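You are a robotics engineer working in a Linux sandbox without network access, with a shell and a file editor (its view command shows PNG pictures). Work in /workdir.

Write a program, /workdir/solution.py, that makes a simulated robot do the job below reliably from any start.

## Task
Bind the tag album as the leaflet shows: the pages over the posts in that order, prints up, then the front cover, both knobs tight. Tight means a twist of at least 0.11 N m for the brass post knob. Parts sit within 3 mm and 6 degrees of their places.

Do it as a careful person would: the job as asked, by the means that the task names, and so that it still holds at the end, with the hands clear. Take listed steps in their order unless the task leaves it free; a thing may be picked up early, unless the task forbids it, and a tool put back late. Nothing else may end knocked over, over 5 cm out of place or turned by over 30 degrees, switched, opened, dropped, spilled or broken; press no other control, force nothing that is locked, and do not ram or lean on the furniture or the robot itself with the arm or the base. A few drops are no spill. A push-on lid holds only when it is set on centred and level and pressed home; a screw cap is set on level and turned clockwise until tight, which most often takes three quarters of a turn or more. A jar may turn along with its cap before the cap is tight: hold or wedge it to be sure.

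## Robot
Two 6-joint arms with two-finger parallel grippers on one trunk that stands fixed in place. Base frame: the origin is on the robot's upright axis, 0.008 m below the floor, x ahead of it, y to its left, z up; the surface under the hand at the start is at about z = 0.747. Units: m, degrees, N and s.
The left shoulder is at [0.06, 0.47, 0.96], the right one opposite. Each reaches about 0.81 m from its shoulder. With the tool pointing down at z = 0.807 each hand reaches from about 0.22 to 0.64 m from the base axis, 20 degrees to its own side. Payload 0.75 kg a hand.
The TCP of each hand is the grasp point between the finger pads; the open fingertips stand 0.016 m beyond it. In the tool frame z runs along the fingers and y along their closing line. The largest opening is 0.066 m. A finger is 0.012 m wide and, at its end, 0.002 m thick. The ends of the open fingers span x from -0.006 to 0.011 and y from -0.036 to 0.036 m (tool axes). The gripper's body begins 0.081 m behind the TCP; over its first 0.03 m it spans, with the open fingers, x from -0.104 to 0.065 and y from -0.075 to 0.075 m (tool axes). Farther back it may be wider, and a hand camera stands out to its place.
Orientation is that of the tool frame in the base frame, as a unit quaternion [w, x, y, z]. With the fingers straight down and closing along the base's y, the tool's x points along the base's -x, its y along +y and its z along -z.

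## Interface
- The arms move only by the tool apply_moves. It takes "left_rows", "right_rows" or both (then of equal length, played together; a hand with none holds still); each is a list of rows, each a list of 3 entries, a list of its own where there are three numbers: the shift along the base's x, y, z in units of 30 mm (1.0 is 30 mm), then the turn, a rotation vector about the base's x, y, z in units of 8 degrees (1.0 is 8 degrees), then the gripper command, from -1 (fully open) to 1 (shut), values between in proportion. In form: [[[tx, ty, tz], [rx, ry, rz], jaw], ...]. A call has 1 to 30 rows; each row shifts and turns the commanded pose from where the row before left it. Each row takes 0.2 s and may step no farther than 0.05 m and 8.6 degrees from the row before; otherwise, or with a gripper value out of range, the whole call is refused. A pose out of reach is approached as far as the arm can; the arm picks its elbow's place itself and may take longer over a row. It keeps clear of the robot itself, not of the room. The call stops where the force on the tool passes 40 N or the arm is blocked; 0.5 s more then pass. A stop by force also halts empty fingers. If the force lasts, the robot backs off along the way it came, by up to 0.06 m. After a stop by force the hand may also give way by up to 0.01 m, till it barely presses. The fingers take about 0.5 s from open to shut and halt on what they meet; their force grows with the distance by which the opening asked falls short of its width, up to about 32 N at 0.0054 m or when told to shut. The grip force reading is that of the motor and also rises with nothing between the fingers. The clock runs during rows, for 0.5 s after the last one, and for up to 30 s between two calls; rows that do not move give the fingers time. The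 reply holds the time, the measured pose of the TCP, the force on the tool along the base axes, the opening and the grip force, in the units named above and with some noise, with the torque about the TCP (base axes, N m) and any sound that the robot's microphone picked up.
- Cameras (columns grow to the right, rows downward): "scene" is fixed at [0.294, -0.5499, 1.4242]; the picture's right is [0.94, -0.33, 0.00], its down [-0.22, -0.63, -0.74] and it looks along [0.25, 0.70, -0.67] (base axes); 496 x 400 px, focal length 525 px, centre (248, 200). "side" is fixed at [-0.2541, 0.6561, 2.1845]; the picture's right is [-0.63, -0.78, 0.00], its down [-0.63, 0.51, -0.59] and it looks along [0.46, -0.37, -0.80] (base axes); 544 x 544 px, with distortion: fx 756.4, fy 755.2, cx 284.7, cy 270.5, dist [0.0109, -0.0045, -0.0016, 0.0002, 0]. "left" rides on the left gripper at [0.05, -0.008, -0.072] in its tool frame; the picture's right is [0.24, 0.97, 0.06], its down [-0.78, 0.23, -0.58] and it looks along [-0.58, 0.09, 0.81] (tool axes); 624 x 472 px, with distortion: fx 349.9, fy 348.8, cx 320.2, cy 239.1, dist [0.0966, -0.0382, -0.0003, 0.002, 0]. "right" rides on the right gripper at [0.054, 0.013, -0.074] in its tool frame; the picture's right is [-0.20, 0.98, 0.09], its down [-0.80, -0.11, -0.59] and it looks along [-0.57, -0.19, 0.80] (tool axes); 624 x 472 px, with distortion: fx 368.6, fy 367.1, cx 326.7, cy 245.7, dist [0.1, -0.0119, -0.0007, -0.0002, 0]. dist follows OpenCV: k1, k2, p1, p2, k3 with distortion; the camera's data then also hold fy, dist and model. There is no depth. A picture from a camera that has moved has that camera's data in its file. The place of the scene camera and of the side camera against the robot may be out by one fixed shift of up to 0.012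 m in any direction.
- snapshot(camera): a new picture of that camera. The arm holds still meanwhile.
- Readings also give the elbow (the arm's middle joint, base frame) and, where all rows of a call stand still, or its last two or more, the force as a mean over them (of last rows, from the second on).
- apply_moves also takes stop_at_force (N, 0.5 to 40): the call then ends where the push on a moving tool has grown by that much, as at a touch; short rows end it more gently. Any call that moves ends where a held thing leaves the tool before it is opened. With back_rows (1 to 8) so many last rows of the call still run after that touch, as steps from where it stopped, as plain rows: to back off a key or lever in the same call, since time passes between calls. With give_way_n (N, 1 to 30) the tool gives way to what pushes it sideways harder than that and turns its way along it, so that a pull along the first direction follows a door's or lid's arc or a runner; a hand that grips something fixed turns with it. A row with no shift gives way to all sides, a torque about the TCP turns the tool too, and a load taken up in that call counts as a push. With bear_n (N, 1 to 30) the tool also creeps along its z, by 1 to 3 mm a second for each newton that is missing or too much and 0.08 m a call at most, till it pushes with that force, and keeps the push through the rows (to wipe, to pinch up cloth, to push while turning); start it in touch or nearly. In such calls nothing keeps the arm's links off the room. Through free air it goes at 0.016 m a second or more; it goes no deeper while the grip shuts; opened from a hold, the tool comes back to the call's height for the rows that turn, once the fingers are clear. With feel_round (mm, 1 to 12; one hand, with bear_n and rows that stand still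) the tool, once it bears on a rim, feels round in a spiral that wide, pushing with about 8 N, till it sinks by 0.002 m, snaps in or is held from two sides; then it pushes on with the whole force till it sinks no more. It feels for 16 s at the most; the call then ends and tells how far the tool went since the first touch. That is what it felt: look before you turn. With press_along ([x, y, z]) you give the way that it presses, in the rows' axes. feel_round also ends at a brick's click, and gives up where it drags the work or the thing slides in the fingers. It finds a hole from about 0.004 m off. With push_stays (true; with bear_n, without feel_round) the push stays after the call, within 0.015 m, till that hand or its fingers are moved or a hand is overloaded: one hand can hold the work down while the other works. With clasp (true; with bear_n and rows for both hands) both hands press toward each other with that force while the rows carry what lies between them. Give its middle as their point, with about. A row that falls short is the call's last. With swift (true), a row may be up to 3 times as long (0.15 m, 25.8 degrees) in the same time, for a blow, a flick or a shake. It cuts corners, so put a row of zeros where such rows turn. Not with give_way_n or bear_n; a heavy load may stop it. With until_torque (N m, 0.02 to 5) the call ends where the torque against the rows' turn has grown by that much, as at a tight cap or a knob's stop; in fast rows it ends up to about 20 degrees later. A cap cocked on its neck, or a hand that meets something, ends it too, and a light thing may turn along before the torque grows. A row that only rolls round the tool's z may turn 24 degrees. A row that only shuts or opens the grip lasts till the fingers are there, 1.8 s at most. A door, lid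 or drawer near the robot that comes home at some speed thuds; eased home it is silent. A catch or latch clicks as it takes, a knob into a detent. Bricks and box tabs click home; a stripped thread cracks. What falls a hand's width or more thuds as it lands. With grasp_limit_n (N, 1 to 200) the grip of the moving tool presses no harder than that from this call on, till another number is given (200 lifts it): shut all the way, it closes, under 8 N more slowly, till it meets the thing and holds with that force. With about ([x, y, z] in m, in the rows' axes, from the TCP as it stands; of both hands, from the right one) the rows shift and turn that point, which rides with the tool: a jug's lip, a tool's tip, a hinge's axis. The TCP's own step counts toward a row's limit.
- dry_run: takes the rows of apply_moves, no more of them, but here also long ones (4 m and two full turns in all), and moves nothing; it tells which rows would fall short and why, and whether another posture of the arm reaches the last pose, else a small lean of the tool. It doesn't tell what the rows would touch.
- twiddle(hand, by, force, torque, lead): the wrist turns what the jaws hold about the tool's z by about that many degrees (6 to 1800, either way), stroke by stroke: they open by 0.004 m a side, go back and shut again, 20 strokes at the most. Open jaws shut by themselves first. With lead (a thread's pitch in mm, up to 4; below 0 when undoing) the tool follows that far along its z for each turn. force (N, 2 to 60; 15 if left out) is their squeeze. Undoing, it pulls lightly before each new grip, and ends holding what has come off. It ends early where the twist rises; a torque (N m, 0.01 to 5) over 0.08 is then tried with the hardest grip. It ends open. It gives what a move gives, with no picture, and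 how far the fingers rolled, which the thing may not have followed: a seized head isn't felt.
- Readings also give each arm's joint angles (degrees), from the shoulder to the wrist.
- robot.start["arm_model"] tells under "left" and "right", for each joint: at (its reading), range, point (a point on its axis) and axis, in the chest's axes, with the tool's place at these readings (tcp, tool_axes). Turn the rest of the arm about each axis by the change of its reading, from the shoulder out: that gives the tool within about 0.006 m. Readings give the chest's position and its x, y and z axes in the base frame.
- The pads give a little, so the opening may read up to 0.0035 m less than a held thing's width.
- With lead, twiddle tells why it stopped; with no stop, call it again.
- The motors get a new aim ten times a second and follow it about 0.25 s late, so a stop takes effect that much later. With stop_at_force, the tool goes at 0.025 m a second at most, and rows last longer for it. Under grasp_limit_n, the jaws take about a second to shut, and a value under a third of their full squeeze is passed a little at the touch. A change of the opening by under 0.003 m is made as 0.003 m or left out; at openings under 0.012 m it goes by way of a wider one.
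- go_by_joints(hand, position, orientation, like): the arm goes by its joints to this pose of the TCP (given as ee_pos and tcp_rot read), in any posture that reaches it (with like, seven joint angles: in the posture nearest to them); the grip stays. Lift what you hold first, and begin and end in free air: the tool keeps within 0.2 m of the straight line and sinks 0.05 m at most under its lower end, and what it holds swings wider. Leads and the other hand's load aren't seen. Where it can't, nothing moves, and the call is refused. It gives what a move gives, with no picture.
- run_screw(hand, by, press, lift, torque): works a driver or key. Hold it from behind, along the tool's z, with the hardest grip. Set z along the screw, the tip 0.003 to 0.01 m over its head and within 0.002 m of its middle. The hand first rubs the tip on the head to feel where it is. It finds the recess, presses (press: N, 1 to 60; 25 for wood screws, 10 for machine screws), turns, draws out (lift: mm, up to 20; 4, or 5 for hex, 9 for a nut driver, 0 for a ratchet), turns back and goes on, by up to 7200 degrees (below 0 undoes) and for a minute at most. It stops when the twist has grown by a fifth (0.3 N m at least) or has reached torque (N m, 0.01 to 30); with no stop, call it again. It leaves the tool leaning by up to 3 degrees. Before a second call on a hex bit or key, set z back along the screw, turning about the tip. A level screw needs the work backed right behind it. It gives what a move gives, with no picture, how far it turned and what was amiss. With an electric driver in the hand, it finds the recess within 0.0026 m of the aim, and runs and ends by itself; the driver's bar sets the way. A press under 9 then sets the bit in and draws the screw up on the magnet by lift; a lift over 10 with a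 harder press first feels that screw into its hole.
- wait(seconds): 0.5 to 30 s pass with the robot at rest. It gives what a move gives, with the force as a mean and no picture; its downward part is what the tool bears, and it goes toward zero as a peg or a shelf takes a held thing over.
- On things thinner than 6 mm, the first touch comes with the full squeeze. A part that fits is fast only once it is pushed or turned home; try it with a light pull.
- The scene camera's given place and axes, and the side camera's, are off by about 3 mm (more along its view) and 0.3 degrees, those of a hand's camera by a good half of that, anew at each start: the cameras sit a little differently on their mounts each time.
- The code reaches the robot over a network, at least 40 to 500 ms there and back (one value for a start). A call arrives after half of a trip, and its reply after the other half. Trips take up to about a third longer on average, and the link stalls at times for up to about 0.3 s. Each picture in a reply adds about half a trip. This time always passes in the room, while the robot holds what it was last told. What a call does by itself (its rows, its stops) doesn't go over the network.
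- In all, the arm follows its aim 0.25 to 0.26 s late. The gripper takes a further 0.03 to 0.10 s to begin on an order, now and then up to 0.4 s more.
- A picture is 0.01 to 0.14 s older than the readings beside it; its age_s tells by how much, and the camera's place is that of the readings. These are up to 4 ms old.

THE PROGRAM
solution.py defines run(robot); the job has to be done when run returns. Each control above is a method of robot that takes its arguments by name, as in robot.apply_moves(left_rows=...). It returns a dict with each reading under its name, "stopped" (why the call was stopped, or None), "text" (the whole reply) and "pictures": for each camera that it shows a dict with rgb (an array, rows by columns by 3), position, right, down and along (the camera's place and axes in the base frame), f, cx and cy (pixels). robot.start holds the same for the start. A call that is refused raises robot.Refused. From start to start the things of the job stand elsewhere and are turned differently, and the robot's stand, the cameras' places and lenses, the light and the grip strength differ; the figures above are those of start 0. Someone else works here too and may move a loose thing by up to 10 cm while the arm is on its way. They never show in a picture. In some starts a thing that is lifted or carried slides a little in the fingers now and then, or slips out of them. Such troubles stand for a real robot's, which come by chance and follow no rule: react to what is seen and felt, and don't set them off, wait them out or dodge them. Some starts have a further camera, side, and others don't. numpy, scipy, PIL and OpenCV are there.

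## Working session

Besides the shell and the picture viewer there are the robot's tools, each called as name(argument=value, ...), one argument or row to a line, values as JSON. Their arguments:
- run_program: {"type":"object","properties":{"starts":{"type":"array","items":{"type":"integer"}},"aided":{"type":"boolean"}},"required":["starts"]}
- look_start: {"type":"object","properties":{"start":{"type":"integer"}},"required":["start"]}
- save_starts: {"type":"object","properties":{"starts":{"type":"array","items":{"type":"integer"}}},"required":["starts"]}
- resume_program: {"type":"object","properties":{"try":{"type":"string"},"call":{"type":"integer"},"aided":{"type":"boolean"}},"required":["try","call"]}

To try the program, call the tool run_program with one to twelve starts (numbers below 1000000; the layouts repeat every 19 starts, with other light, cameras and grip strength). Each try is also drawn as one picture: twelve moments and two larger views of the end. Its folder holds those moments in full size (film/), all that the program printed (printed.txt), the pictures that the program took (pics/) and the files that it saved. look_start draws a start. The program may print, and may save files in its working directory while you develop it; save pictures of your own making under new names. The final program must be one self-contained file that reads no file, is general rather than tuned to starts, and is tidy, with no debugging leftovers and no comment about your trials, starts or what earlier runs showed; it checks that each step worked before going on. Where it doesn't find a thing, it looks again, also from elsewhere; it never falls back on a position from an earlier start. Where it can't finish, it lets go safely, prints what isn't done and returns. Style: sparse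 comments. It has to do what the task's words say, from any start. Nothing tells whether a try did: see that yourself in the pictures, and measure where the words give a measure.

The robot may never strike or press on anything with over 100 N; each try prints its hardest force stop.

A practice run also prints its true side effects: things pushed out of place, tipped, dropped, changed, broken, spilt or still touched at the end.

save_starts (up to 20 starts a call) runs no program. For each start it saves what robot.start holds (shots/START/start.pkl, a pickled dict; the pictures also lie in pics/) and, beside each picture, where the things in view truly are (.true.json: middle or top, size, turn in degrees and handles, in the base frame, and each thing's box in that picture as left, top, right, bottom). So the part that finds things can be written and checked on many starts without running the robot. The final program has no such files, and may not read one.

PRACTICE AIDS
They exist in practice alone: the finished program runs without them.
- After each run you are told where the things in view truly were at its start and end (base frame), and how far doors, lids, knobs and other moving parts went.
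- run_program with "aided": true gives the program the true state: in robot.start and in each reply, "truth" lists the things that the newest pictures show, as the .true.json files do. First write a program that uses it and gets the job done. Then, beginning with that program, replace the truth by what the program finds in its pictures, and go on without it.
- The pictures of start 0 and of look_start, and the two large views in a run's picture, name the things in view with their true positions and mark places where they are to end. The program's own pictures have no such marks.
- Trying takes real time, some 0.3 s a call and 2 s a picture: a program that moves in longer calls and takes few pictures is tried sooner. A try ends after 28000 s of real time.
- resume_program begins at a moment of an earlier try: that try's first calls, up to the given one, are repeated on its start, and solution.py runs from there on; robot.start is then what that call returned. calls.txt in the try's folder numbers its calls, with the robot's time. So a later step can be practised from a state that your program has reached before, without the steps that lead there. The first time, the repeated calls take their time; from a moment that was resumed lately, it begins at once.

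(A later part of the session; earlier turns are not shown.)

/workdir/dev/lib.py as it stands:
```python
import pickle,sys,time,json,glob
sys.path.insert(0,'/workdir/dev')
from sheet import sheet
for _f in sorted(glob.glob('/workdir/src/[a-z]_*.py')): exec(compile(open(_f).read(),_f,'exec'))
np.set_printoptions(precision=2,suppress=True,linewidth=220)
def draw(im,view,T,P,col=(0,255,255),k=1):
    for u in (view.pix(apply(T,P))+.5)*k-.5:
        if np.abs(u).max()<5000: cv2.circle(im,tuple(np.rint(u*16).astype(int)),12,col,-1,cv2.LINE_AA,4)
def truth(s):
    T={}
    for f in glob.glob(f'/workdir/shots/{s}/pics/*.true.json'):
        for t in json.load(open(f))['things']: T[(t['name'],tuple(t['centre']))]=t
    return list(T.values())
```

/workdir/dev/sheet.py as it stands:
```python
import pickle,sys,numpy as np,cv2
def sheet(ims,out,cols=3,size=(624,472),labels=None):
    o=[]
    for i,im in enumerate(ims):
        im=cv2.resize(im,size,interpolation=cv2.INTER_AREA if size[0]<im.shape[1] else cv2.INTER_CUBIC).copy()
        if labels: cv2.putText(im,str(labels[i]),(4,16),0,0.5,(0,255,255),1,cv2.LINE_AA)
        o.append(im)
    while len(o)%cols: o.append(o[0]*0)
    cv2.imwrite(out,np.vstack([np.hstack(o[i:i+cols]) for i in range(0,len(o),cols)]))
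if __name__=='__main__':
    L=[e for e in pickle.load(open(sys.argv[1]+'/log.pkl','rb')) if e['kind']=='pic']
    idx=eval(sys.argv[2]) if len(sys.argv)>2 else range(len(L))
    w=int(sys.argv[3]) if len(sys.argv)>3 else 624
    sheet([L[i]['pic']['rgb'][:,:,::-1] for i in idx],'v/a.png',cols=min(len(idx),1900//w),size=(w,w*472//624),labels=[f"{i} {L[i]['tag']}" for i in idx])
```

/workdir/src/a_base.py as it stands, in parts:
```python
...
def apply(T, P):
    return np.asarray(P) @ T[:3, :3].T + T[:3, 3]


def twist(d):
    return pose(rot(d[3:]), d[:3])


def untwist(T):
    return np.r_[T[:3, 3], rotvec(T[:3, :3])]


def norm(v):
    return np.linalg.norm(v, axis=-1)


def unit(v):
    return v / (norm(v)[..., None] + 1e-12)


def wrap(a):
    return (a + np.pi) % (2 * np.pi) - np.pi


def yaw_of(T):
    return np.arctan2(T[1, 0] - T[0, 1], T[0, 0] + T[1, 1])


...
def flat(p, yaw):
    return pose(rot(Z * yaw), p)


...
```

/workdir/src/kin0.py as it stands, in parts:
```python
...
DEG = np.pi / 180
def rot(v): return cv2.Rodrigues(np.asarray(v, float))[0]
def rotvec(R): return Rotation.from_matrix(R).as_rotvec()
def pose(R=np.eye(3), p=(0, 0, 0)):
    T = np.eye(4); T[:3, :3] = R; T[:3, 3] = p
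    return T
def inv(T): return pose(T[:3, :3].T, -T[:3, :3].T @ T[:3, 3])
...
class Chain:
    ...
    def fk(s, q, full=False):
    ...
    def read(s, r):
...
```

View /workdir/v/a.png

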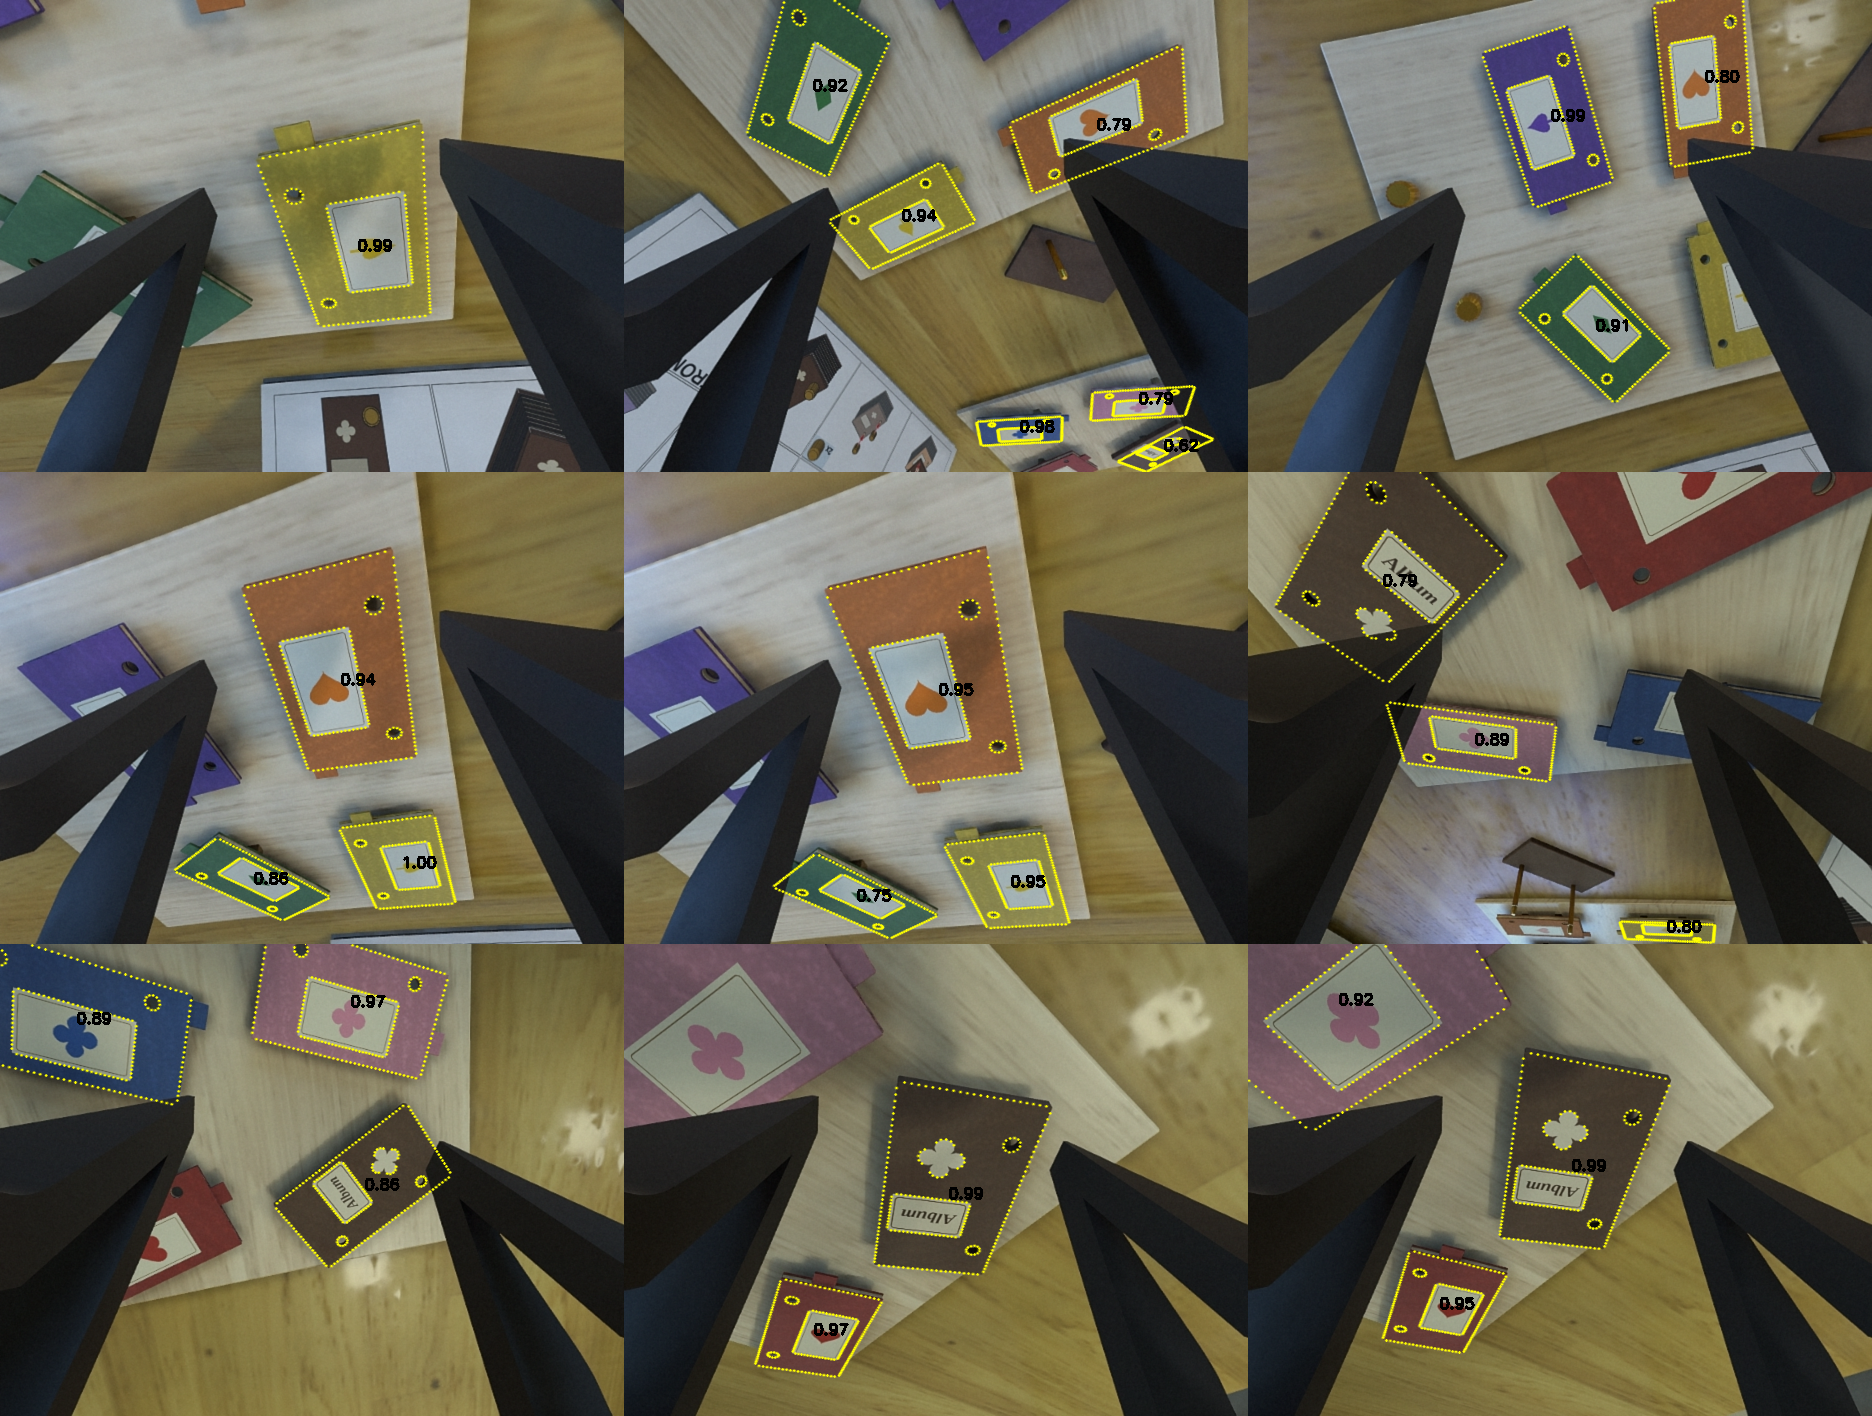

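```bash
cd /workdir; cat > dev/t4.py <<'E'
exec(open('src/kin0.py').read())
exec(open('dev/lib.py').read())
D=pickle.load(open('dev/fits004.pkl','rb')); OUT={}
for s,side in ((4,'right'),(4,'left'),(0,'right'),(10,'right')):
    C=Chain(pickle.load(open(f'shots/{s}/start.pkl','rb')),side)
    E=[e for e in D[s] if e['side']==side and e['tag'] in('rand','local')]
    tr=[t for t in E[5]['truth'] if (t['name'].endswith('page') or 'front' in t['name']) and (t['centre'][1]>0)==(side=='left') and t['tilt']==0]
    s0=np.mean([t['size'][1]/.104 for t in tr if t['name'].endswith('page')])
    W0=np.array([np.r_[(np.array(t['centre'])-rot(Z*t['yaw']*DEG)@Y*(0 if 'front' in t['name'] else .004*s0))[:2],t['yaw']*DEG] for t in tr])
    zb=tr[0]['foot_top_z'][0]; th=[.005 if 'front' in t['name'] else .004 for t in tr]
    obs=[];EE=[]
    for e in E:
        o=[]
        for f in e['fits']:
            W=e['T']@f['T']; d=norm(W0[:,:2]-W[:2,3])+.1*abs(wrap(W0[:,2]-yaw_of(W))); k=d.argmin()
            if d[k]<.05 and f['share']>.8 and f['T'][2,3]<.35: o.append((k,f['T'],np.linalg.cholesky(f['info']).T/3))
        if o: obs.append(o);EE.append(e)
    def Ws(x): return [flat([*(W0[k,:2]+x[3*k:3*k+2]),zb+th[k]*x[-1]],W0[k,2]+x[3*k+2]) for k in range(len(tr))]
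    def adj(T):
        A=np.zeros((6,6));A[:3,:3]=A[3:,3:]=T[:3,:3];A[:3,3:]=np.cross(T[:3,3],T[:3,:3].T).T;return A
    def cams(x):
        W=Ws(x);out=[];r=[]
        for o in obs:
            sc=[(k,pose(T[:3,:3],T[:3,3]*x[-1]),L) for k,T,L in o]
            Tc=W[sc[0][0]]@inv(sc[0][1])
            for it in range(3):
                A=np.vstack([L@adj(inv(T)) for k,T,L in sc]); b=np.concatenate([L@untwist(inv(T)@inv(Tc)@W[k]) for k,T,L in sc])
                d=np.linalg.lstsq(A,b,rcond=None)[0]; Tc=Tc@twist(d)
            out.append((Tc,A.T@A)); r.append(b-A@d)
        return out,np.concatenate(r)
    sol=least_squares(lambda x:np.r_[cams(x)[1],x[:-1]/np.tile([3e-4,3e-4,.3*DEG],len(tr)),(x[-1]-s0)/.004],np.r_[np.zeros(3*len(tr)),s0],loss='soft_l1',x_scale=1e-3,max_nfev=10)
    Tc,r=cams(sol.x); print(s,side,'scale',s0,sol.x[-1],'rms',r.std(),len(EE))
    rows=[]
    for e,(T,I) in zip(EE,Tc):
        F,J,_=C.fk(e['q'],True); Ft=T@inv(e['T'])@F
        d=np.r_[Ft[:3,3]-F[:3,3],rotvec(Ft[:3,:3]@F[:3,:3].T)]
        rows.append(dict(e,Tc=T,I=I,d=d))
    OUT[s,side]=rows
    for e in rows[:12]+rows[-8:] if s==4 else rows[:4]+rows[-4:]:
        F,J,_=C.fk(e['q'],True)
        print(e['tag'][:4],' '.join(f'{x:5.0f}' for x in e['q']/DEG),'| mm',' '.join(f'{x:6.1f}' for x in e['d'][:3]*1e3),'| deg',' '.join(f'{x:5.2f}' for x in e['d'][3:]/DEG),'| dq',' '.join(f'{x:5.2f}' for x in np.linalg.solve(J,e['d'])/DEG))
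pickle.dump(OUT,open('dev/cams004.pkl','wb'))
E
python3 dev/t4.py
```

```text
4 right scale 0.9711538461538463 0.9709504674217269 rms 0.13901838172778716 45
rand    27    53    52     2    90    14 | mm   -1.7   -0.4    2.3 | deg  0.66  0.79  0.10 | dq -0.27 -0.23  0.07  0.81  0.58 -0.60
rand    24    34    71    13    88   -11 | mm   -1.0   -1.7    2.9 | deg  1.03  0.75  0.19 | dq -0.58 -0.20  0.02  1.03  0.68 -0.93
rand    23    47    53    22    88    55 | mm   -0.4    0.3    3.6 | deg  0.92  0.43  0.26 | dq -0.29 -0.05 -0.35  0.93  0.67 -0.50
rand    32    43    66   -10    76   -95 | mm    0.9   -3.4    1.4 | deg  0.42  1.09  0.04 | dq -0.70  0.17 -0.66  0.95  1.00 -1.23
rand    33    49    57   -16    82   -80 | mm    0.0   -3.3    1.4 | deg  0.51  0.96 -0.06 | dq -0.62 -0.14 -0.15  0.90  0.57 -1.00
rand    40    54    47   -26    85   -70 | mm   -2.4   -1.7    1.8 | deg -0.58  0.04  0.22 | dq  0.16 -0.71  1.17 -0.42 -0.04  0.03
rand    29    51    56    10    72   160 | mm    2.6   -0.1    2.3 | deg  0.46  0.58  0.23 | dq -0.38  0.70 -1.73  0.65  1.44 -0.57
rand    29    50    45    -1    85  -107 | mm    1.4   -3.1    1.5 | deg  0.46  0.95  0.35 | dq -0.65  0.58 -1.41  0.87  1.43 -1.09
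rand    28    50    42    -1    92   -50 | mm   -0.9   -2.9    1.7 | deg  0.59  0.98  0.28 | dq -0.55 -0.06 -0.19  0.92  0.83 -0.87
rand    41    54    32   -23   102   -90 | mm    0.7   -2.8    1.4 | deg  0.16  1.26  0.23 | dq -0.54  0.64 -1.66  0.69  1.44 -1.41
rand    44    55    46   -20    77   127 | mm   -0.6    0.5   -0.6 | deg -0.07  0.68  0.21 | dq -0.06  0.46 -0.89  0.51  0.79 -0.69
rand    44    21   105   -30    52    61 | mm   -2.2   -2.0   -0.6 | deg -0.02  0.79 -0.30 | dq -0.21 -0.16  0.17  0.88  0.36 -0.63
loca    38    39    80    -0    61    39 | mm   -1.7   -1.0    1.8 | deg  0.51  0.86 -0.08 | dq -0.34 -0.30  0.16  1.06  0.50 -0.78
loca    39    39    85    -0    58    41 | mm   -2.1   -0.7    2.1 | deg  0.45  0.90 -0.17 | dq -0.30 -0.33  0.16  1.09  0.57 -0.74
loca    38    39    85    -0    58    39 | mm   -2.1   -0.7    1.9 | deg  0.43  0.87 -0.14 | dq -0.28 -0.30  0.15  1.03  0.58 -0.71
loca    41    38    85    -0    59    43 | mm   -2.2   -0.9    2.0 | deg  0.41  0.91 -0.17 | dq -0.29 -0.33  0.21  1.06  0.54 -0.69
loca    41    38    84    -0    59    43 | mm   -2.1   -0.8    2.0 | deg  0.27  0.91 -0.12 | dq -0.24 -0.26  0.06  0.93  0.70 -0.62
loca    39    43    74    -0    63    40 | mm   -2.0   -0.8    1.8 | deg  0.23  0.85 -0.04 | dq -0.21 -0.23  0.04  0.80  0.70 -0.53
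loca    39    43    73    -0    64    40 | mm   -2.2   -0.5    1.4 | deg  0.19  0.85 -0.01 | dq -0.16 -0.16  0.01  0.76  0.69 -0.48
loca    40    43    75    -0    63    41 | mm   -2.1   -0.7    1.8 | deg  0.24  0.84 -0.05 | dq -0.19 -0.24  0.07  0.80  0.66 -0.51
4 left scale 0.9711538461538463 0.9673009292904134 rms 0.38737285709104874 43
rand    34    40    71    -8    61   117 | mm    0.6   -7.9   -0.2 | deg  1.01 -2.62 -1.06 | dq  1.50 -0.07  0.53 -2.84 -1.88  1.78
rand    24    17    99    13    63    -5 | mm   -0.1   -2.9   -2.9 | deg  1.41 -2.19 -0.77 | dq  1.39 -0.43  0.95 -2.19 -2.26  1.14
rand    20    63    29    10    97   -92 | mm   -1.3   -3.0   -5.7 | deg  1.68 -2.14  0.04 | dq  1.06 -3.09  6.79 -2.24 -5.28  0.24
rand    19    41    72    23    57   127 | mm    0.3   -7.0   -4.0 | deg  2.88 -1.41 -0.96 | dq  1.77  0.53 -0.86 -3.78 -0.83  2.11
rand    12    20   112    32    44   -63 | mm   -2.2   -2.3   -3.9 | deg  2.15 -1.60 -1.06 | dq  1.50 -0.38  0.97 -2.29 -2.47  1.05
rand    44    36    72    -8    67   133 | mm    0.5   -8.3   -1.6 | deg  0.48 -2.88 -0.95 | dq  1.52  0.15  0.37 -2.72 -2.08  1.69
rand    36    22   106    -2    41    81 | mm   -0.5   -8.0    0.2 | deg  0.23 -2.30 -1.68 | dq  1.54 -0.13  0.51 -2.36 -2.08  1.39
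rand    26    31    76    13    56   147 | mm   -0.6   -5.2   -1.5 | deg  1.49 -2.56 -0.31 | dq  1.47 -0.61  1.36 -2.84 -2.76  1.53
rand    38    31    76    -5    62   161 | mm    0.7   -7.3   -0.2 | deg  0.63 -2.67 -0.80 | dq  1.41 -0.08  0.53 -2.60 -2.06  1.56
rand    40    43    67   -30    73   -79 | mm    0.9   -7.9    0.8 | deg -0.22 -2.51 -1.60 | dq  1.08 -0.58  1.39 -1.98 -2.50  1.52
rand    26    43    68    17    69    27 | mm   -1.0   -4.3   -3.5 | deg  1.47 -2.22 -0.51 | dq  1.30 -0.52  1.27 -2.21 -2.45  0.98
rand    17    28    94    22    62   -66 | mm   -1.5   -2.0   -4.3 | deg  2.07 -2.00 -0.80 | dq  1.38 -0.57  1.28 -2.36 -2.57  1.07
loca    31    34    91    -0    55    65 | mm    0.0   -6.1   -1.7 | deg  0.78 -2.46 -1.50 | dq  1.48 -0.24  0.86 -2.37 -2.32  1.32
loca    31    34    87    -0    58    65 | mm    0.1   -5.9   -1.4 | deg  0.64 -2.46 -1.34 | dq  1.38 -0.36  0.99 -2.15 -2.41  1.15
loca    30    33    94    -0    55    65 | mm    0.2   -6.1   -1.6 | deg  0.85 -2.34 -1.51 | dq  1.51 -0.18  0.69 -2.35 -2.10  1.40
loca    29    33    93    -0    54    63 | mm    0.5   -6.1   -1.5 | deg  0.96 -2.28 -1.51 | dq  1.49 -0.16  0.65 -2.37 -2.04  1.36
loca    33    33    92    -0    54    67 | mm   -0.0   -6.3   -1.8 | deg  0.70 -2.41 -1.53 | dq  1.49 -0.16  0.73 -2.33 -2.22  1.32
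loca    32    34    89    -0    57    66 | mm    0.1   -6.0   -1.5 | deg  0.64 -2.46 -1.38 | dq  1.40 -0.31  0.92 -2.19 -2.36  1.19
loca    32    33    94    -0    54    66 | mm    0.3   -6.2   -1.6 | deg  0.69 -2.38 -1.55 | dq  1.47 -0.18  0.68 -2.28 -2.16  1.31
loca    32    33    93    -0    54    66 | mm    0.2   -6.0   -1.8 | deg  0.70 -2.39 -1.52 | dq  1.45 -0.17  0.75 -2.30 -2.24  1.30
0 right scale 0.9807692307692307 0.9799707567281826 rms 0.17913934271327508 44
rand    32    47    47    15    97    -0 | mm   -2.2   -1.8   -3.1 | deg -4.31 -1.43 -0.36 | dq  1.42  0.12 -0.27 -3.98  0.63  2.35
rand    40    64    20    -9   100   -91 | mm    1.9   -0.9    1.1 | deg -3.12 -2.52 -1.28 | dq  1.11  2.08 -3.90 -3.95  2.19  1.65
rand    52    34    81   -27    64    62 | mm   -0.4    4.3    1.4 | deg -2.54 -3.20  0.73 | dq  1.86  0.77 -0.46 -4.44  1.01  2.91
rand    34    41    66     3    68  -107 | mm    2.4   -1.0   -1.5 | deg -3.30 -1.91  0.22 | dq  1.19  0.57 -0.91 -4.18  0.48  2.25
loca    47    56    49    -0    76    62 | mm   -2.3    1.8   -2.2 | deg -3.36 -2.35 -0.07 | dq  1.69  1.01 -1.54 -4.09  1.40  2.78
loca    49    56    49    -0    75    64 | mm   -2.0    1.5   -2.8 | deg -3.42 -2.53 -0.05 | dq  1.70  1.13 -1.68 -4.28  1.49  2.88
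loca    50    53    55    -0    73    65 | mm   -2.2    1.4   -2.7 | deg -3.39 -2.51  0.16 | dq  1.73  1.00 -1.39 -4.25  1.35  2.93
loca    48    55    48    -0    77    63 | mm   -2.4    1.9   -2.1 | deg -3.22 -2.36 -0.16 | dq  1.68  0.94 -1.43 -4.04  1.30  2.74
10 right scale 1.076923076923077 1.0728188373859326 rms 0.19283765022974833 45
rand    31    60    35     3    99    18 | mm    0.2    0.7    1.8 | deg  2.74  1.50 -0.79 | dq -1.04 -0.07 -0.14  3.01  0.11 -0.50
rand    29    38    64    14    90    -5 | mm    0.8    1.2    4.6 | deg  3.13  1.42 -1.28 | dq -1.26 -0.23  0.07  3.35  0.08 -0.71
rand    27    53    42    22    91    61 | mm    2.5   -1.1    5.1 | deg  2.86  1.21 -0.76 | dq -1.23 -0.05 -0.12  3.04  0.19 -0.67
rand    37    49    55   -10    82   -91 | mm   -2.2   -2.6    0.1 | deg  3.27  2.34 -1.32 | dq -1.54 -0.91  1.24  4.01 -0.63 -1.07
loca    43    44    72    -0    65    50 | mm   -0.1   -1.0    2.0 | deg  2.27  1.89 -1.73 | dq -1.23 -0.46  0.46  3.26 -0.18 -0.95
loca    43    41    78    -0    62    50 | mm    0.0   -1.1    1.6 | deg  2.21  1.79 -1.87 | dq -1.24 -0.41  0.43  3.23 -0.21 -0.96
loca    41    42    76     0    62    48 | mm   -0.5   -0.8    2.4 | deg  2.55  1.79 -1.98 | dq -1.24 -0.60  0.65  3.51 -0.37 -0.92
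loca    44    44    71     0    65    51 | mm   -0.2   -0.7    2.3 | deg  2.13  1.97 -1.84 | dq -1.14 -0.37  0.22  3.20  0.08 -0.65
```

```bash
cd /workdir; cat > dev/t5.py <<'E'
exec(open('src/kin0.py').read())
exec(open('dev/lib.py').read())
O=pickle.load(open('dev/cams004.pkl','rb'))
for (s,side),rows in O.items():
    C=Chain(pickle.load(open(f'shots/{s}/start.pkl','rb')),side)
    prev=None
    lag=np.array([e['qc']-e['q'] for e in rows])
    for e in rows:
        F,J,P=C.fk(e['q'],True); e['M']=inv(F)@e['T']; e['L']=np.linalg.cholesky(np.linalg.inv(np.linalg.inv(e['I'])*.3+np.diag([.2e-3]*3+[.1*DEG]*3)**2)).T
        # gravity torque: masses at elbow, wrist, gripper
        pts=[(P[2],1.0,2),(P[4],.6,4),(apply(F,[-.01,0,-.11]),.9,6)]
        e['g']=sum(np.where(np.arange(6)<n,np.cross(p-P,-Z*9.8*m)@np.eye(3)*J[3:].T@np.ones(3),0) for p,m,n in pts)
        e['dir']=np.zeros(6) if prev is None else np.clip(prev['dir']+(e['q']-prev['q'])/(.2*DEG),-1,1); prev=e
    M=rows[0]['M']; print(s,side,'M scatter',np.std([untwist(inv(M)@e['M']) for e in rows],0)/np.repeat([MM,DEG],3))
    for name,wg,wb in (('off',0,0),('off+grav',1,0),('off+grav+backlash',1,1)):
        def err(x,e):
            T=C.fk(e['q']+x[:6]+wg*x[12:18]*e['g']+wb*x[18:24]*e['dir'])@e['M']@twist(x[6:12]); return T
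        def res(x): return np.r_[np.concatenate([e['L']@untwist(inv(e['Tc'])@twist(np.r_[x[24:27],0,0,0])@err(x,e)) for e in rows]),x[:6]/.1,x[6:9]/.002,x[9:12]/.004,x[12:24]/.02,x[24:]/.0005]
        sol=least_squares(res,np.zeros(27),loss='soft_l1',x_scale=1e-2); x=sol.x
        d=[]
        for e in rows:
            A=twist(np.r_[x[24:27],0,0,0])@err(x,e)@inv(e['M']);B=e['Tc']@inv(e['M']); d.append(np.r_[(apply(B,Z*.03)-apply(A,Z*.03))/MM,rotvec(B[:3,:3]@A[:3,:3].T)/DEG])
        d=np.array(d); loc=np.array([e['tag']=='local' for e in rows])
        print(' ',name,'cost %.0f'%sol.cost,'rand',d[~loc].std(0),'local',d[loc].std(0))
        print('      off',x[:6]/DEG,'cam',x[6:9]/MM,x[9:12]/DEG,*(['g',x[12:18]/DEG] if wg else []),*(['b',x[18:24]/DEG] if wb else []))
E
python3 dev/t5.py
```

```text
4 right M scatter [0.11 0.18 0.15 0.04 0.04 0.04]
  off cost 23 rand [0.42 0.35 0.31 0.19 0.25 0.07] local [0.15 0.1  0.13 0.11 0.02 0.02]
      off [-0.31  0.06  0.01  0.91  0.37 -0.69] cam [-0.29 -0.63 -2.99] [0.04 0.1  0.07]
  off+grav cost 22 rand [0.41 0.37 0.31 0.19 0.24 0.07] local [0.15 0.11 0.13 0.11 0.03 0.02]
      off [-0.32  0.12 -0.22  0.91  0.38 -0.69] cam [-0.3  -0.63 -3.01] [0.05 0.1  0.07] g [-0.   -0.    0.05 -0.07  0.21 -0.25]
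  off+grav+backlash cost 21 rand [0.41 0.37 0.31 0.19 0.24 0.07] local [0.15 0.11 0.12 0.11 0.03 0.02]
      off [-0.32  0.05 -0.2   0.9   0.39 -0.69] cam [-0.31 -0.66 -2.92] [0.04 0.1  0.07] g [ 0.    0.    0.05  0.    0.24 -0.23] b [ 0.   -0.    0.    0.02  0.    0.01]
4 left M scatter [0.15 0.13 0.14 0.05 0.04 0.04]
  off cost 55 rand [0.31 0.53 0.48 0.32 0.17 0.14] local [0.11 0.11 0.2  0.09 0.04 0.02]
      off [ 0.85  0.39 -0.29 -2.45 -1.68  0.83] cam [-0.24 -0.89  0.4 ] [ 0.03 -0.06 -0.04]
  off+grav cost 51 rand [0.36 0.49 0.44 0.3  0.16 0.13] local [0.11 0.11 0.18 0.1  0.04 0.02]
      off [ 0.89 -0.07 -0.16 -2.44 -1.67  0.85] cam [-0.23 -1.25  0.8 ] [ 0.02 -0.07 -0.05] g [-0.    0.02  0.02  0.36 -0.02  0.76]
  off+grav+backlash cost 50 rand [0.36 0.48 0.43 0.3  0.16 0.13] local [0.1  0.11 0.18 0.1  0.04 0.02]
      off [ 0.88 -0.07 -0.13 -2.44 -1.66  0.85] cam [-0.23 -1.28  0.85] [ 0.02 -0.07 -0.05] g [-0.    0.02  0.02  0.33  0.03  0.77] b [ 0.    0.   -0.01 -0.01 -0.    0.01]
0 right M scatter [0.15 0.13 0.16 0.04 0.04 0.04]
  off cost 65 rand [0.69 0.72 0.61 0.27 0.38 0.07] local [0.17 0.2  0.28 0.09 0.03 0.04]
      off [ 1.16  0.47 -0.21 -3.82  0.35  2.07] cam [-0.05 -2.05 -2.71] [-0.03 -0.33 -0.15]
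  off+grav cost 49 rand [0.72 0.64 0.59 0.27 0.35 0.08] local [0.14 0.17 0.25 0.07 0.04 0.04]
      off [ 1.15 -0.01  2.05 -3.87  0.51  2.07] cam [-0.17 -1.97 -2.63] [-0.04 -0.28 -0.13] g [ 0.    0.05 -0.57 -0.02  0.24 -0.07]
  off+grav+backlash cost 46 rand [0.71 0.62 0.6  0.28 0.35 0.08] local [0.18 0.18 0.24 0.06 0.05 0.04]
      off [ 1.15  0.03  1.68 -3.88  0.52  2.08] cam [-0.17 -1.97 -2.59] [-0.03 -0.28 -0.14] g [-0.    0.04 -0.48 -0.12  0.14 -0.07] b [ 0.    0.    0.01 -0.02 -0.02  0.01]
10 right M scatter [0.14 0.13 0.17 0.04 0.04 0.03]
  off cost 61 rand [0.66 1.56 1.79 0.96 0.29 0.1 ] local [0.26 0.34 0.85 0.09 0.32 0.12]
      off [-0.99  0.01 -0.05  3.22  0.08 -0.44] cam [ 0.75  0.31 -0.56] [-0.16  0.12  0.06]
  off+grav cost 60 rand [0.65 1.55 1.79 0.96 0.29 0.1 ] local [0.26 0.34 0.85 0.09 0.32 0.12]
      off [-0.99  0.12 -0.04  3.22  0.07 -0.43] cam [ 0.75  0.5  -0.9 ] [-0.16  0.12  0.06] g [ 0.   -0.01 -0.01 -0.14 -0.13 -0.17]
  off+grav+backlash cost 59 rand [0.66 1.54 1.8  0.96 0.29 0.1 ] local [0.26 0.35 0.84 0.09 0.32 0.12]
      off [-1.01  0.08  0.05  3.22  0.07 -0.45] cam [ 0.75  0.46 -0.84] [-0.16  0.12  0.06] g [ 0.   -0.   -0.03 -0.19 -0.14 -0.2 ] b [-0.01 -0.   -0.01 -0.03 -0.   -0.02]
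```

```bash
cd /workdir; cat > dev/t6.py <<'E'
exec(open('src/kin0.py').read())
exec(open('dev/lib.py').read())
b=np.array([.2,1.3,.45,.15,.2,.15])*DEG
for s,side in ((4,'right'),(4,'left')):
    st=pickle.load(open(f'shots/{s}/start.pkl','rb')); C=Chain(st,side)
    L=[e for e in pickle.load(open(f'runs/004_start{s}/log.pkl','rb')) if e['kind']=='move' and e['side']==side]
    q=C.read(st); d=np.zeros(6)
    for e in L[:44 if side=='right' else 24]:
        dq=e['q']-q; q=e['q']; d=np.where(abs(dq)>.2*DEG,np.sign(dq),d)
        A=C.fk(q+d*b); B=C.fk(e['qc']); r=unit((B[:3,3]-C.pts[1])*[1,1,0]); Rr=np.array([r,np.cross(Z,r),Z])
        print(' '.join(f'{x:4.0f}' for x in q/DEG),'|',''.join('+' if x>0 else '-' for x in d),'|',' '.join(f'{x:5.1f}' for x in (e['qc']-q)/DEG),'|',' '.join(f'{x:5.1f}' for x in Rr@(A[:3,3]-B[:3,3])*1e3),'|',' '.join(f'{x:5.1f}' for x in Rr@rotvec(A[:3,:3]@B[:3,:3].T)/DEG))
    print()
E
python3 dev/t6.py
```

```text
  22   -6  109    0   79   22 | --++-- |   0.1  -0.8   1.1  -0.3  -1.1   0.2 |  -0.2  -0.1   6.2 |   0.4  -0.3   0.0
  32   63   38   -2   76   29 | ++---+ |   0.2   2.6  -5.7  -0.5   2.7   0.1 |  -8.9   0.8 -14.3 |   0.3   1.1  -0.0
  21   63   38   -0   85  -11 | -+-++- |   0.1   0.1  -2.3  -0.7   1.3   0.0 |  -7.9  -0.2 -21.5 |   0.9   2.0  -0.3
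  24   53   61    7   91   15 | +-++++ |   0.4  -1.5  -0.8  -0.2   1.0   0.4 |  -4.4  -0.3  -7.3 |   0.4   0.6  -0.2
  32   60   43   13   98   33 | ++-+++ |   0.2   1.5  -3.0   0.2   1.4   0.1 |  -6.4   0.9  -9.3 |  -0.1   1.2  -0.3
  27   53   52    2   90   14 | --+--- |  -0.2  -0.2  -3.9  -0.7   2.2  -0.3 |  -9.7   2.0 -11.0 |   0.5   1.0  -0.3
  24   34   71   13   88  -11 | --++-- |  -0.3  -1.7   0.0  -0.4  -0.3  -0.8 |  -2.3   3.1  -4.3 |   0.6   1.0  -0.6
  23   47   53   22   88   55 | -+-+-+ |  -0.3   0.9  -1.8   0.6   1.0  -0.0 |  -2.0  -0.3 -11.1 |  -0.4   0.7  -0.5
  32   43   66  -10   76  -95 | +-+--- |   0.5  -3.1   1.8  -1.0  -2.3   0.7 |  -4.1  -0.8  -9.7 |   0.5   2.7  -0.1
  33   49   57  -16   82  -80 | ++--++ |   0.6  -0.2   0.1  -1.2  -1.2   1.0 |  -6.1  -0.6 -11.5 |   0.8   2.6  -0.2
  40   54   47  -26   85  -70 | ++--++ |   0.4  -0.4   0.8  -1.4  -1.7   1.2 |  -5.3   0.9 -11.1 |   0.7   2.6  -0.3
  31   51   56    7   73  139 | --++-+ |  -0.6  -2.6   0.7   1.5  -1.5  -0.5 |  -6.2   0.3 -11.7 |  -1.1   2.4   0.3
  29   51   56   10   72  160 | --++-+ |  -0.4  -2.7   1.2   1.1  -2.1  -0.6 |  -6.5  -0.0 -11.4 |  -0.6   2.7   0.1
  29   49   48    1   82  -69 | ----+- |   0.3  -0.7   0.2  -1.2  -1.3   0.1 |  -1.4  -1.3   9.9 |   1.0   0.1  -0.3
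  29   50   45   -1   85 -107 | -+--+- |   0.3  -0.9   1.6  -0.8  -2.8   0.1 |  -5.3  -3.0 -11.4 |   0.6   3.2  -0.4
  28   50   42   -1   92  -50 | -+-+++ |   0.3   0.2  -1.0  -1.0  -0.4   0.7 |  -5.5  -0.5 -13.3 |   1.1   2.3   0.0
  41   54   32  -23  102  -90 | ++--+- |   0.3  -1.2   2.1  -0.9  -2.1   0.4 |  -2.6   1.7 -12.4 |   0.5   2.4  -0.5
  44   55   46  -20   77  127 | ++++-+ |  -0.3   0.6  -1.1   1.3  -0.1  -0.5 |  -7.5   1.2 -14.7 |  -1.3   1.9   0.2
  44   21  105  -30   52   61 | +-+--- |  -0.1  -0.7  -0.7  -0.0   0.4  -0.2 |  -4.0   1.8  -0.4 |   0.1   0.0   0.6
  25   30   88    5   58 -118 | -+-++- |  -0.0   0.3  -0.5  -0.2  -1.8   0.2 |  -9.1   0.2  -9.4 |   0.5   3.0   0.1
  34   43   55   -3   81   98 | ++--++ |  -0.2   0.9  -1.8   0.9   0.5  -0.2 |  -5.2   0.0 -11.0 |  -1.1   1.5   0.3
  19   54   44    8   96  -77 | -+-++- |   0.1  -0.4   0.4  -0.7  -1.5  -0.2 |  -5.2   0.9  -9.8 |   1.0   2.5  -0.2
  36   40   78   -8   52  148 | +-+--+ |  -0.2  -1.8  -0.2   1.3  -1.2  -1.3 |  -7.9  -0.2  -8.8 |  -1.1   2.0  -0.4
  21   50   43   13   81  165 | -+-+++ |  -0.6  -0.3   0.7   1.3  -2.0  -0.8 |  -5.7   0.4 -11.5 |  -0.8   2.9   0.0
  34   34   72  -13   80  -46 | +-+--- |   0.7  -1.9   0.3  -1.4  -0.4   0.4 |  -2.7   0.1  -7.2 |   1.2   1.2  -0.3
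  34   34   72  -13   80  -46 | +-+--- |   0.7  -1.9   0.2  -1.5  -0.4   0.5 |  -3.0   0.1  -7.3 |   1.2   1.3  -0.2
  26   34   68   -6   65 -121 | -+-+-- |  -0.0  -0.3   0.6  -0.4  -2.9   0.0 |  -5.7  -0.5 -11.6 |   0.3   3.2  -0.4
  40   31   84   -7   54  129 | +-+--+ |  -0.5  -2.0   0.4   1.5  -1.0  -1.2 |  -3.9   1.1  -6.9 |  -1.3   1.4  -0.0
  41   30   84   -7   54  145 | +-++-+ |  -0.2  -2.2   0.8   1.3  -1.7  -1.0 |  -4.0   0.2  -6.8 |  -0.9   1.9  -0.4
  17   55   38   20  108   16 | -+-++- |   0.1   1.7  -3.2  -0.1   1.5  -0.2 |  -4.3  -0.8  -8.2 |   0.4   1.1  -0.8
  41   40   65   -5   91   14 | +-+--- |   0.6  -0.8  -1.6  -0.6   0.9  -0.0 |  -5.4  -1.6  -6.1 |   0.5   0.6  -0.2
  43   34   76  -26   73  -87 | +-+--- |   0.4  -2.5   1.3  -1.3  -1.8   0.8 |  -3.3   0.5  -7.7 |   0.5   2.3  -0.4
  38   47   46  -15  107  -33 | -+-+++ |   0.1   0.4  -0.6  -0.9  -0.2   0.2 |  -2.8   0.3  -8.9 |   0.9   1.5  -0.5
  42   40   80  -28   57  -70 | +-+--- |   0.3  -2.0   0.5  -1.9  -1.3   1.3 |  -6.6   1.5  -8.9 |   0.8   2.4  -0.1
  39   41   78   -0   62   40 | -+-+++ |  -0.1   1.5  -2.6   0.1   1.4   0.0 |  -8.2  -0.7  -8.3 |   0.0   0.8  -0.2
  41   40   83   -0   59   42 | +-++-+ |   0.0  -0.9  -1.3   0.1   0.6  -0.2 |  -6.7   1.6  -4.1 |   0.0   0.5  -0.2
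  39   40   81   -0   60   40 | ---++- |  -0.3   0.8  -2.5   0.1   1.3  -0.4 |  -3.1   0.8   8.8 |   0.0  -1.1  -0.2
  37   40   81   -0   60   38 | --++-- |  -0.3  -0.5  -1.1   0.1   0.6  -0.6 |  -4.4   1.4  -0.3 |   0.1  -0.1  -0.3
  41   40   82   -0   60   42 | +-++-+ |   0.0  -0.4  -1.3   0.1   0.7  -0.3 |  -4.7   1.8   0.1 |   0.1  -0.1  -0.3
  37   40   80    0   61   38 | ---++- |  -0.0   0.3  -2.4   0.0   1.5  -0.2 |  -3.0  -1.0   4.8 |   0.1  -0.9  -0.3
  38   40   79   -0   62   39 | +--+++ |   0.3   0.8  -2.3   0.1   1.2   0.0 |  -2.1  -0.4   9.9 |   0.1  -1.2  -0.2
  39   40   79   -0   62   40 | +--+++ |   0.3   0.2  -1.7   0.0   1.2  -0.0 |  -0.3  -0.4   7.7 |   0.1  -1.2  -0.3
  41   40   82   -0   59   43 | +-++-+ |   0.3  -0.8  -0.7   0.0   0.7   0.0 |  -2.9  -0.5  -0.7 |   0.1  -0.2  -0.3
  41   40   79   -0   61   43 | +--+++ |   0.0   0.6  -2.0   0.1   1.3  -0.2 |  -0.9   1.8   9.2 |   0.1  -1.4  -0.3

  22   -7  109    1   79   22 | --++-- |   0.4  -0.6   1.2  -0.7  -1.6   0.9 |  -2.1   0.8   7.7 |  -0.8  -0.1  -0.2
  29   63   36   -0   77   14 | ++---- |   0.4   3.1  -5.9  -0.9   2.5   0.1 |  -8.4  -0.4 -10.3 |  -0.7   1.0   0.0
  21   61   43    4   81   40 | --++++ |  -0.2  -0.3  -3.8  -0.2   2.6   0.5 |  -7.9  -1.2 -11.3 |  -0.3   0.8  -0.2
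  34   57   51    6   87   19 | +-+++- |   0.4  -0.9  -2.3  -0.5   1.4  -0.1 |  -7.7  -0.4  -8.4 |  -0.6   1.0   0.4
  20   48   71   20   79   47 | --++-+ |  -0.1  -1.0  -0.9   0.1   0.4  -0.1 |  -4.8  -0.1  -3.4 |   0.0   0.6   0.5
  34   40   71   -8   61  117 | +-+--+ |  -0.2  -1.6  -0.7   1.3  -0.6  -0.9 |  -7.2   0.4  -8.8 |   1.2   1.6   0.1
  24   17   99   13   63   -5 | --+++- |   0.2  -1.0   0.2  -0.8  -0.5   0.3 |  -3.1  -0.7   1.2 |  -1.0   0.5   0.2
  20   63   29   10   97  -92 | -+--+- |  -0.0  -1.5   3.2  -0.7  -3.6  -0.9 |  -5.7  -0.4  -8.2 |  -0.6   3.0   0.3
  19   41   72   23   57  127 | --++-+ |  -0.5  -1.8   0.6   2.3  -1.0  -1.8 |  -4.6   2.0  -7.7 |   1.2   2.0   0.4
  19   41   72   23   57  127 | --++-+ |  -0.5  -1.8   0.6   2.3  -1.0  -2.0 |  -4.5   1.8  -7.6 |   1.1   2.0   0.6
  12   20  112   32   44  -63 | --++-- |   0.6  -1.0   0.4  -0.8  -2.2   0.5 |  -4.9   0.4   2.5 |  -1.5   1.0   0.0
  44   36   72   -8   67  133 | ++--++ |  -0.5   0.5  -0.6   1.3  -0.6  -0.7 |  -4.1  -1.0  -7.7 |   1.4   1.5  -0.2
  36   22  106   -2   41   81 | --++-- |  -0.3  -0.6  -0.8   0.8  -0.1  -1.1 |  -6.4   0.8  -0.5 |   0.3   0.4   0.5
  26   31   76   13   56  147 | -+-+++ |  -0.7   0.3   0.3   2.3  -1.4  -1.8 |  -3.8   0.2  -8.4 |   1.2   2.4   0.3
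  38   31   76   -5   62  161 | +---++ |  -0.2  -0.6  -0.5   1.3  -1.3  -1.0 |  -4.4   0.7   5.7 |   1.2   0.7   0.4
  39   42   68  -27   71  -64 | ++--+- |   0.7  -0.0   1.2  -2.1  -2.1   1.7 |  -3.9   0.8  -6.4 |  -1.0   2.7   0.6
  40   43   67  -30   73  -79 | ++--+- |   0.4  -0.5   1.7  -1.5  -2.8   1.5 |  -4.2   0.2  -7.3 |  -0.2   3.1   0.6
  26   43   68   17   69   27 | -+++-+ |   0.1  -0.6  -1.6  -0.6   0.7   0.8 | -11.5  -0.5 -27.5 |  -0.9   2.9   0.1
  39   58   43  -19   91   99 | ++--++ |  -0.1   1.8  -3.3   0.5   1.6   0.1 |  -5.3   0.0  -7.6 |   0.7   0.9  -0.8
  17   28   94   22   62  -66 | --++-- |   0.3  -1.9   0.8  -0.6  -2.2   0.0 |  -4.9   0.0  -1.7 |  -1.3   1.9   0.1
  46   38   75  -28   70   80 | ++--++ |   0.2   1.6  -2.0   0.0   0.9   0.5 |  -4.7   1.1  -4.3 |   0.1   0.7  -0.7
  20   43   61   23   78   92 | -+-+++ |  -0.4   1.2  -1.1   1.4   0.2  -0.5 |  -4.2   1.3  -5.6 |   1.1   1.2   0.1
  31   43   64    0   72  101 | +-+--+ |  -0.1   0.1  -1.2   1.0   0.3  -0.4 |  -3.8   1.3   4.5 |   1.1  -0.2  -0.1
   9   27  100   30   52 -100 | --++-- |   0.4  -1.8   1.3   0.2  -3.3  -0.5 |  -5.5   0.4  -0.2 |  -1.3   2.3  -0.4
```

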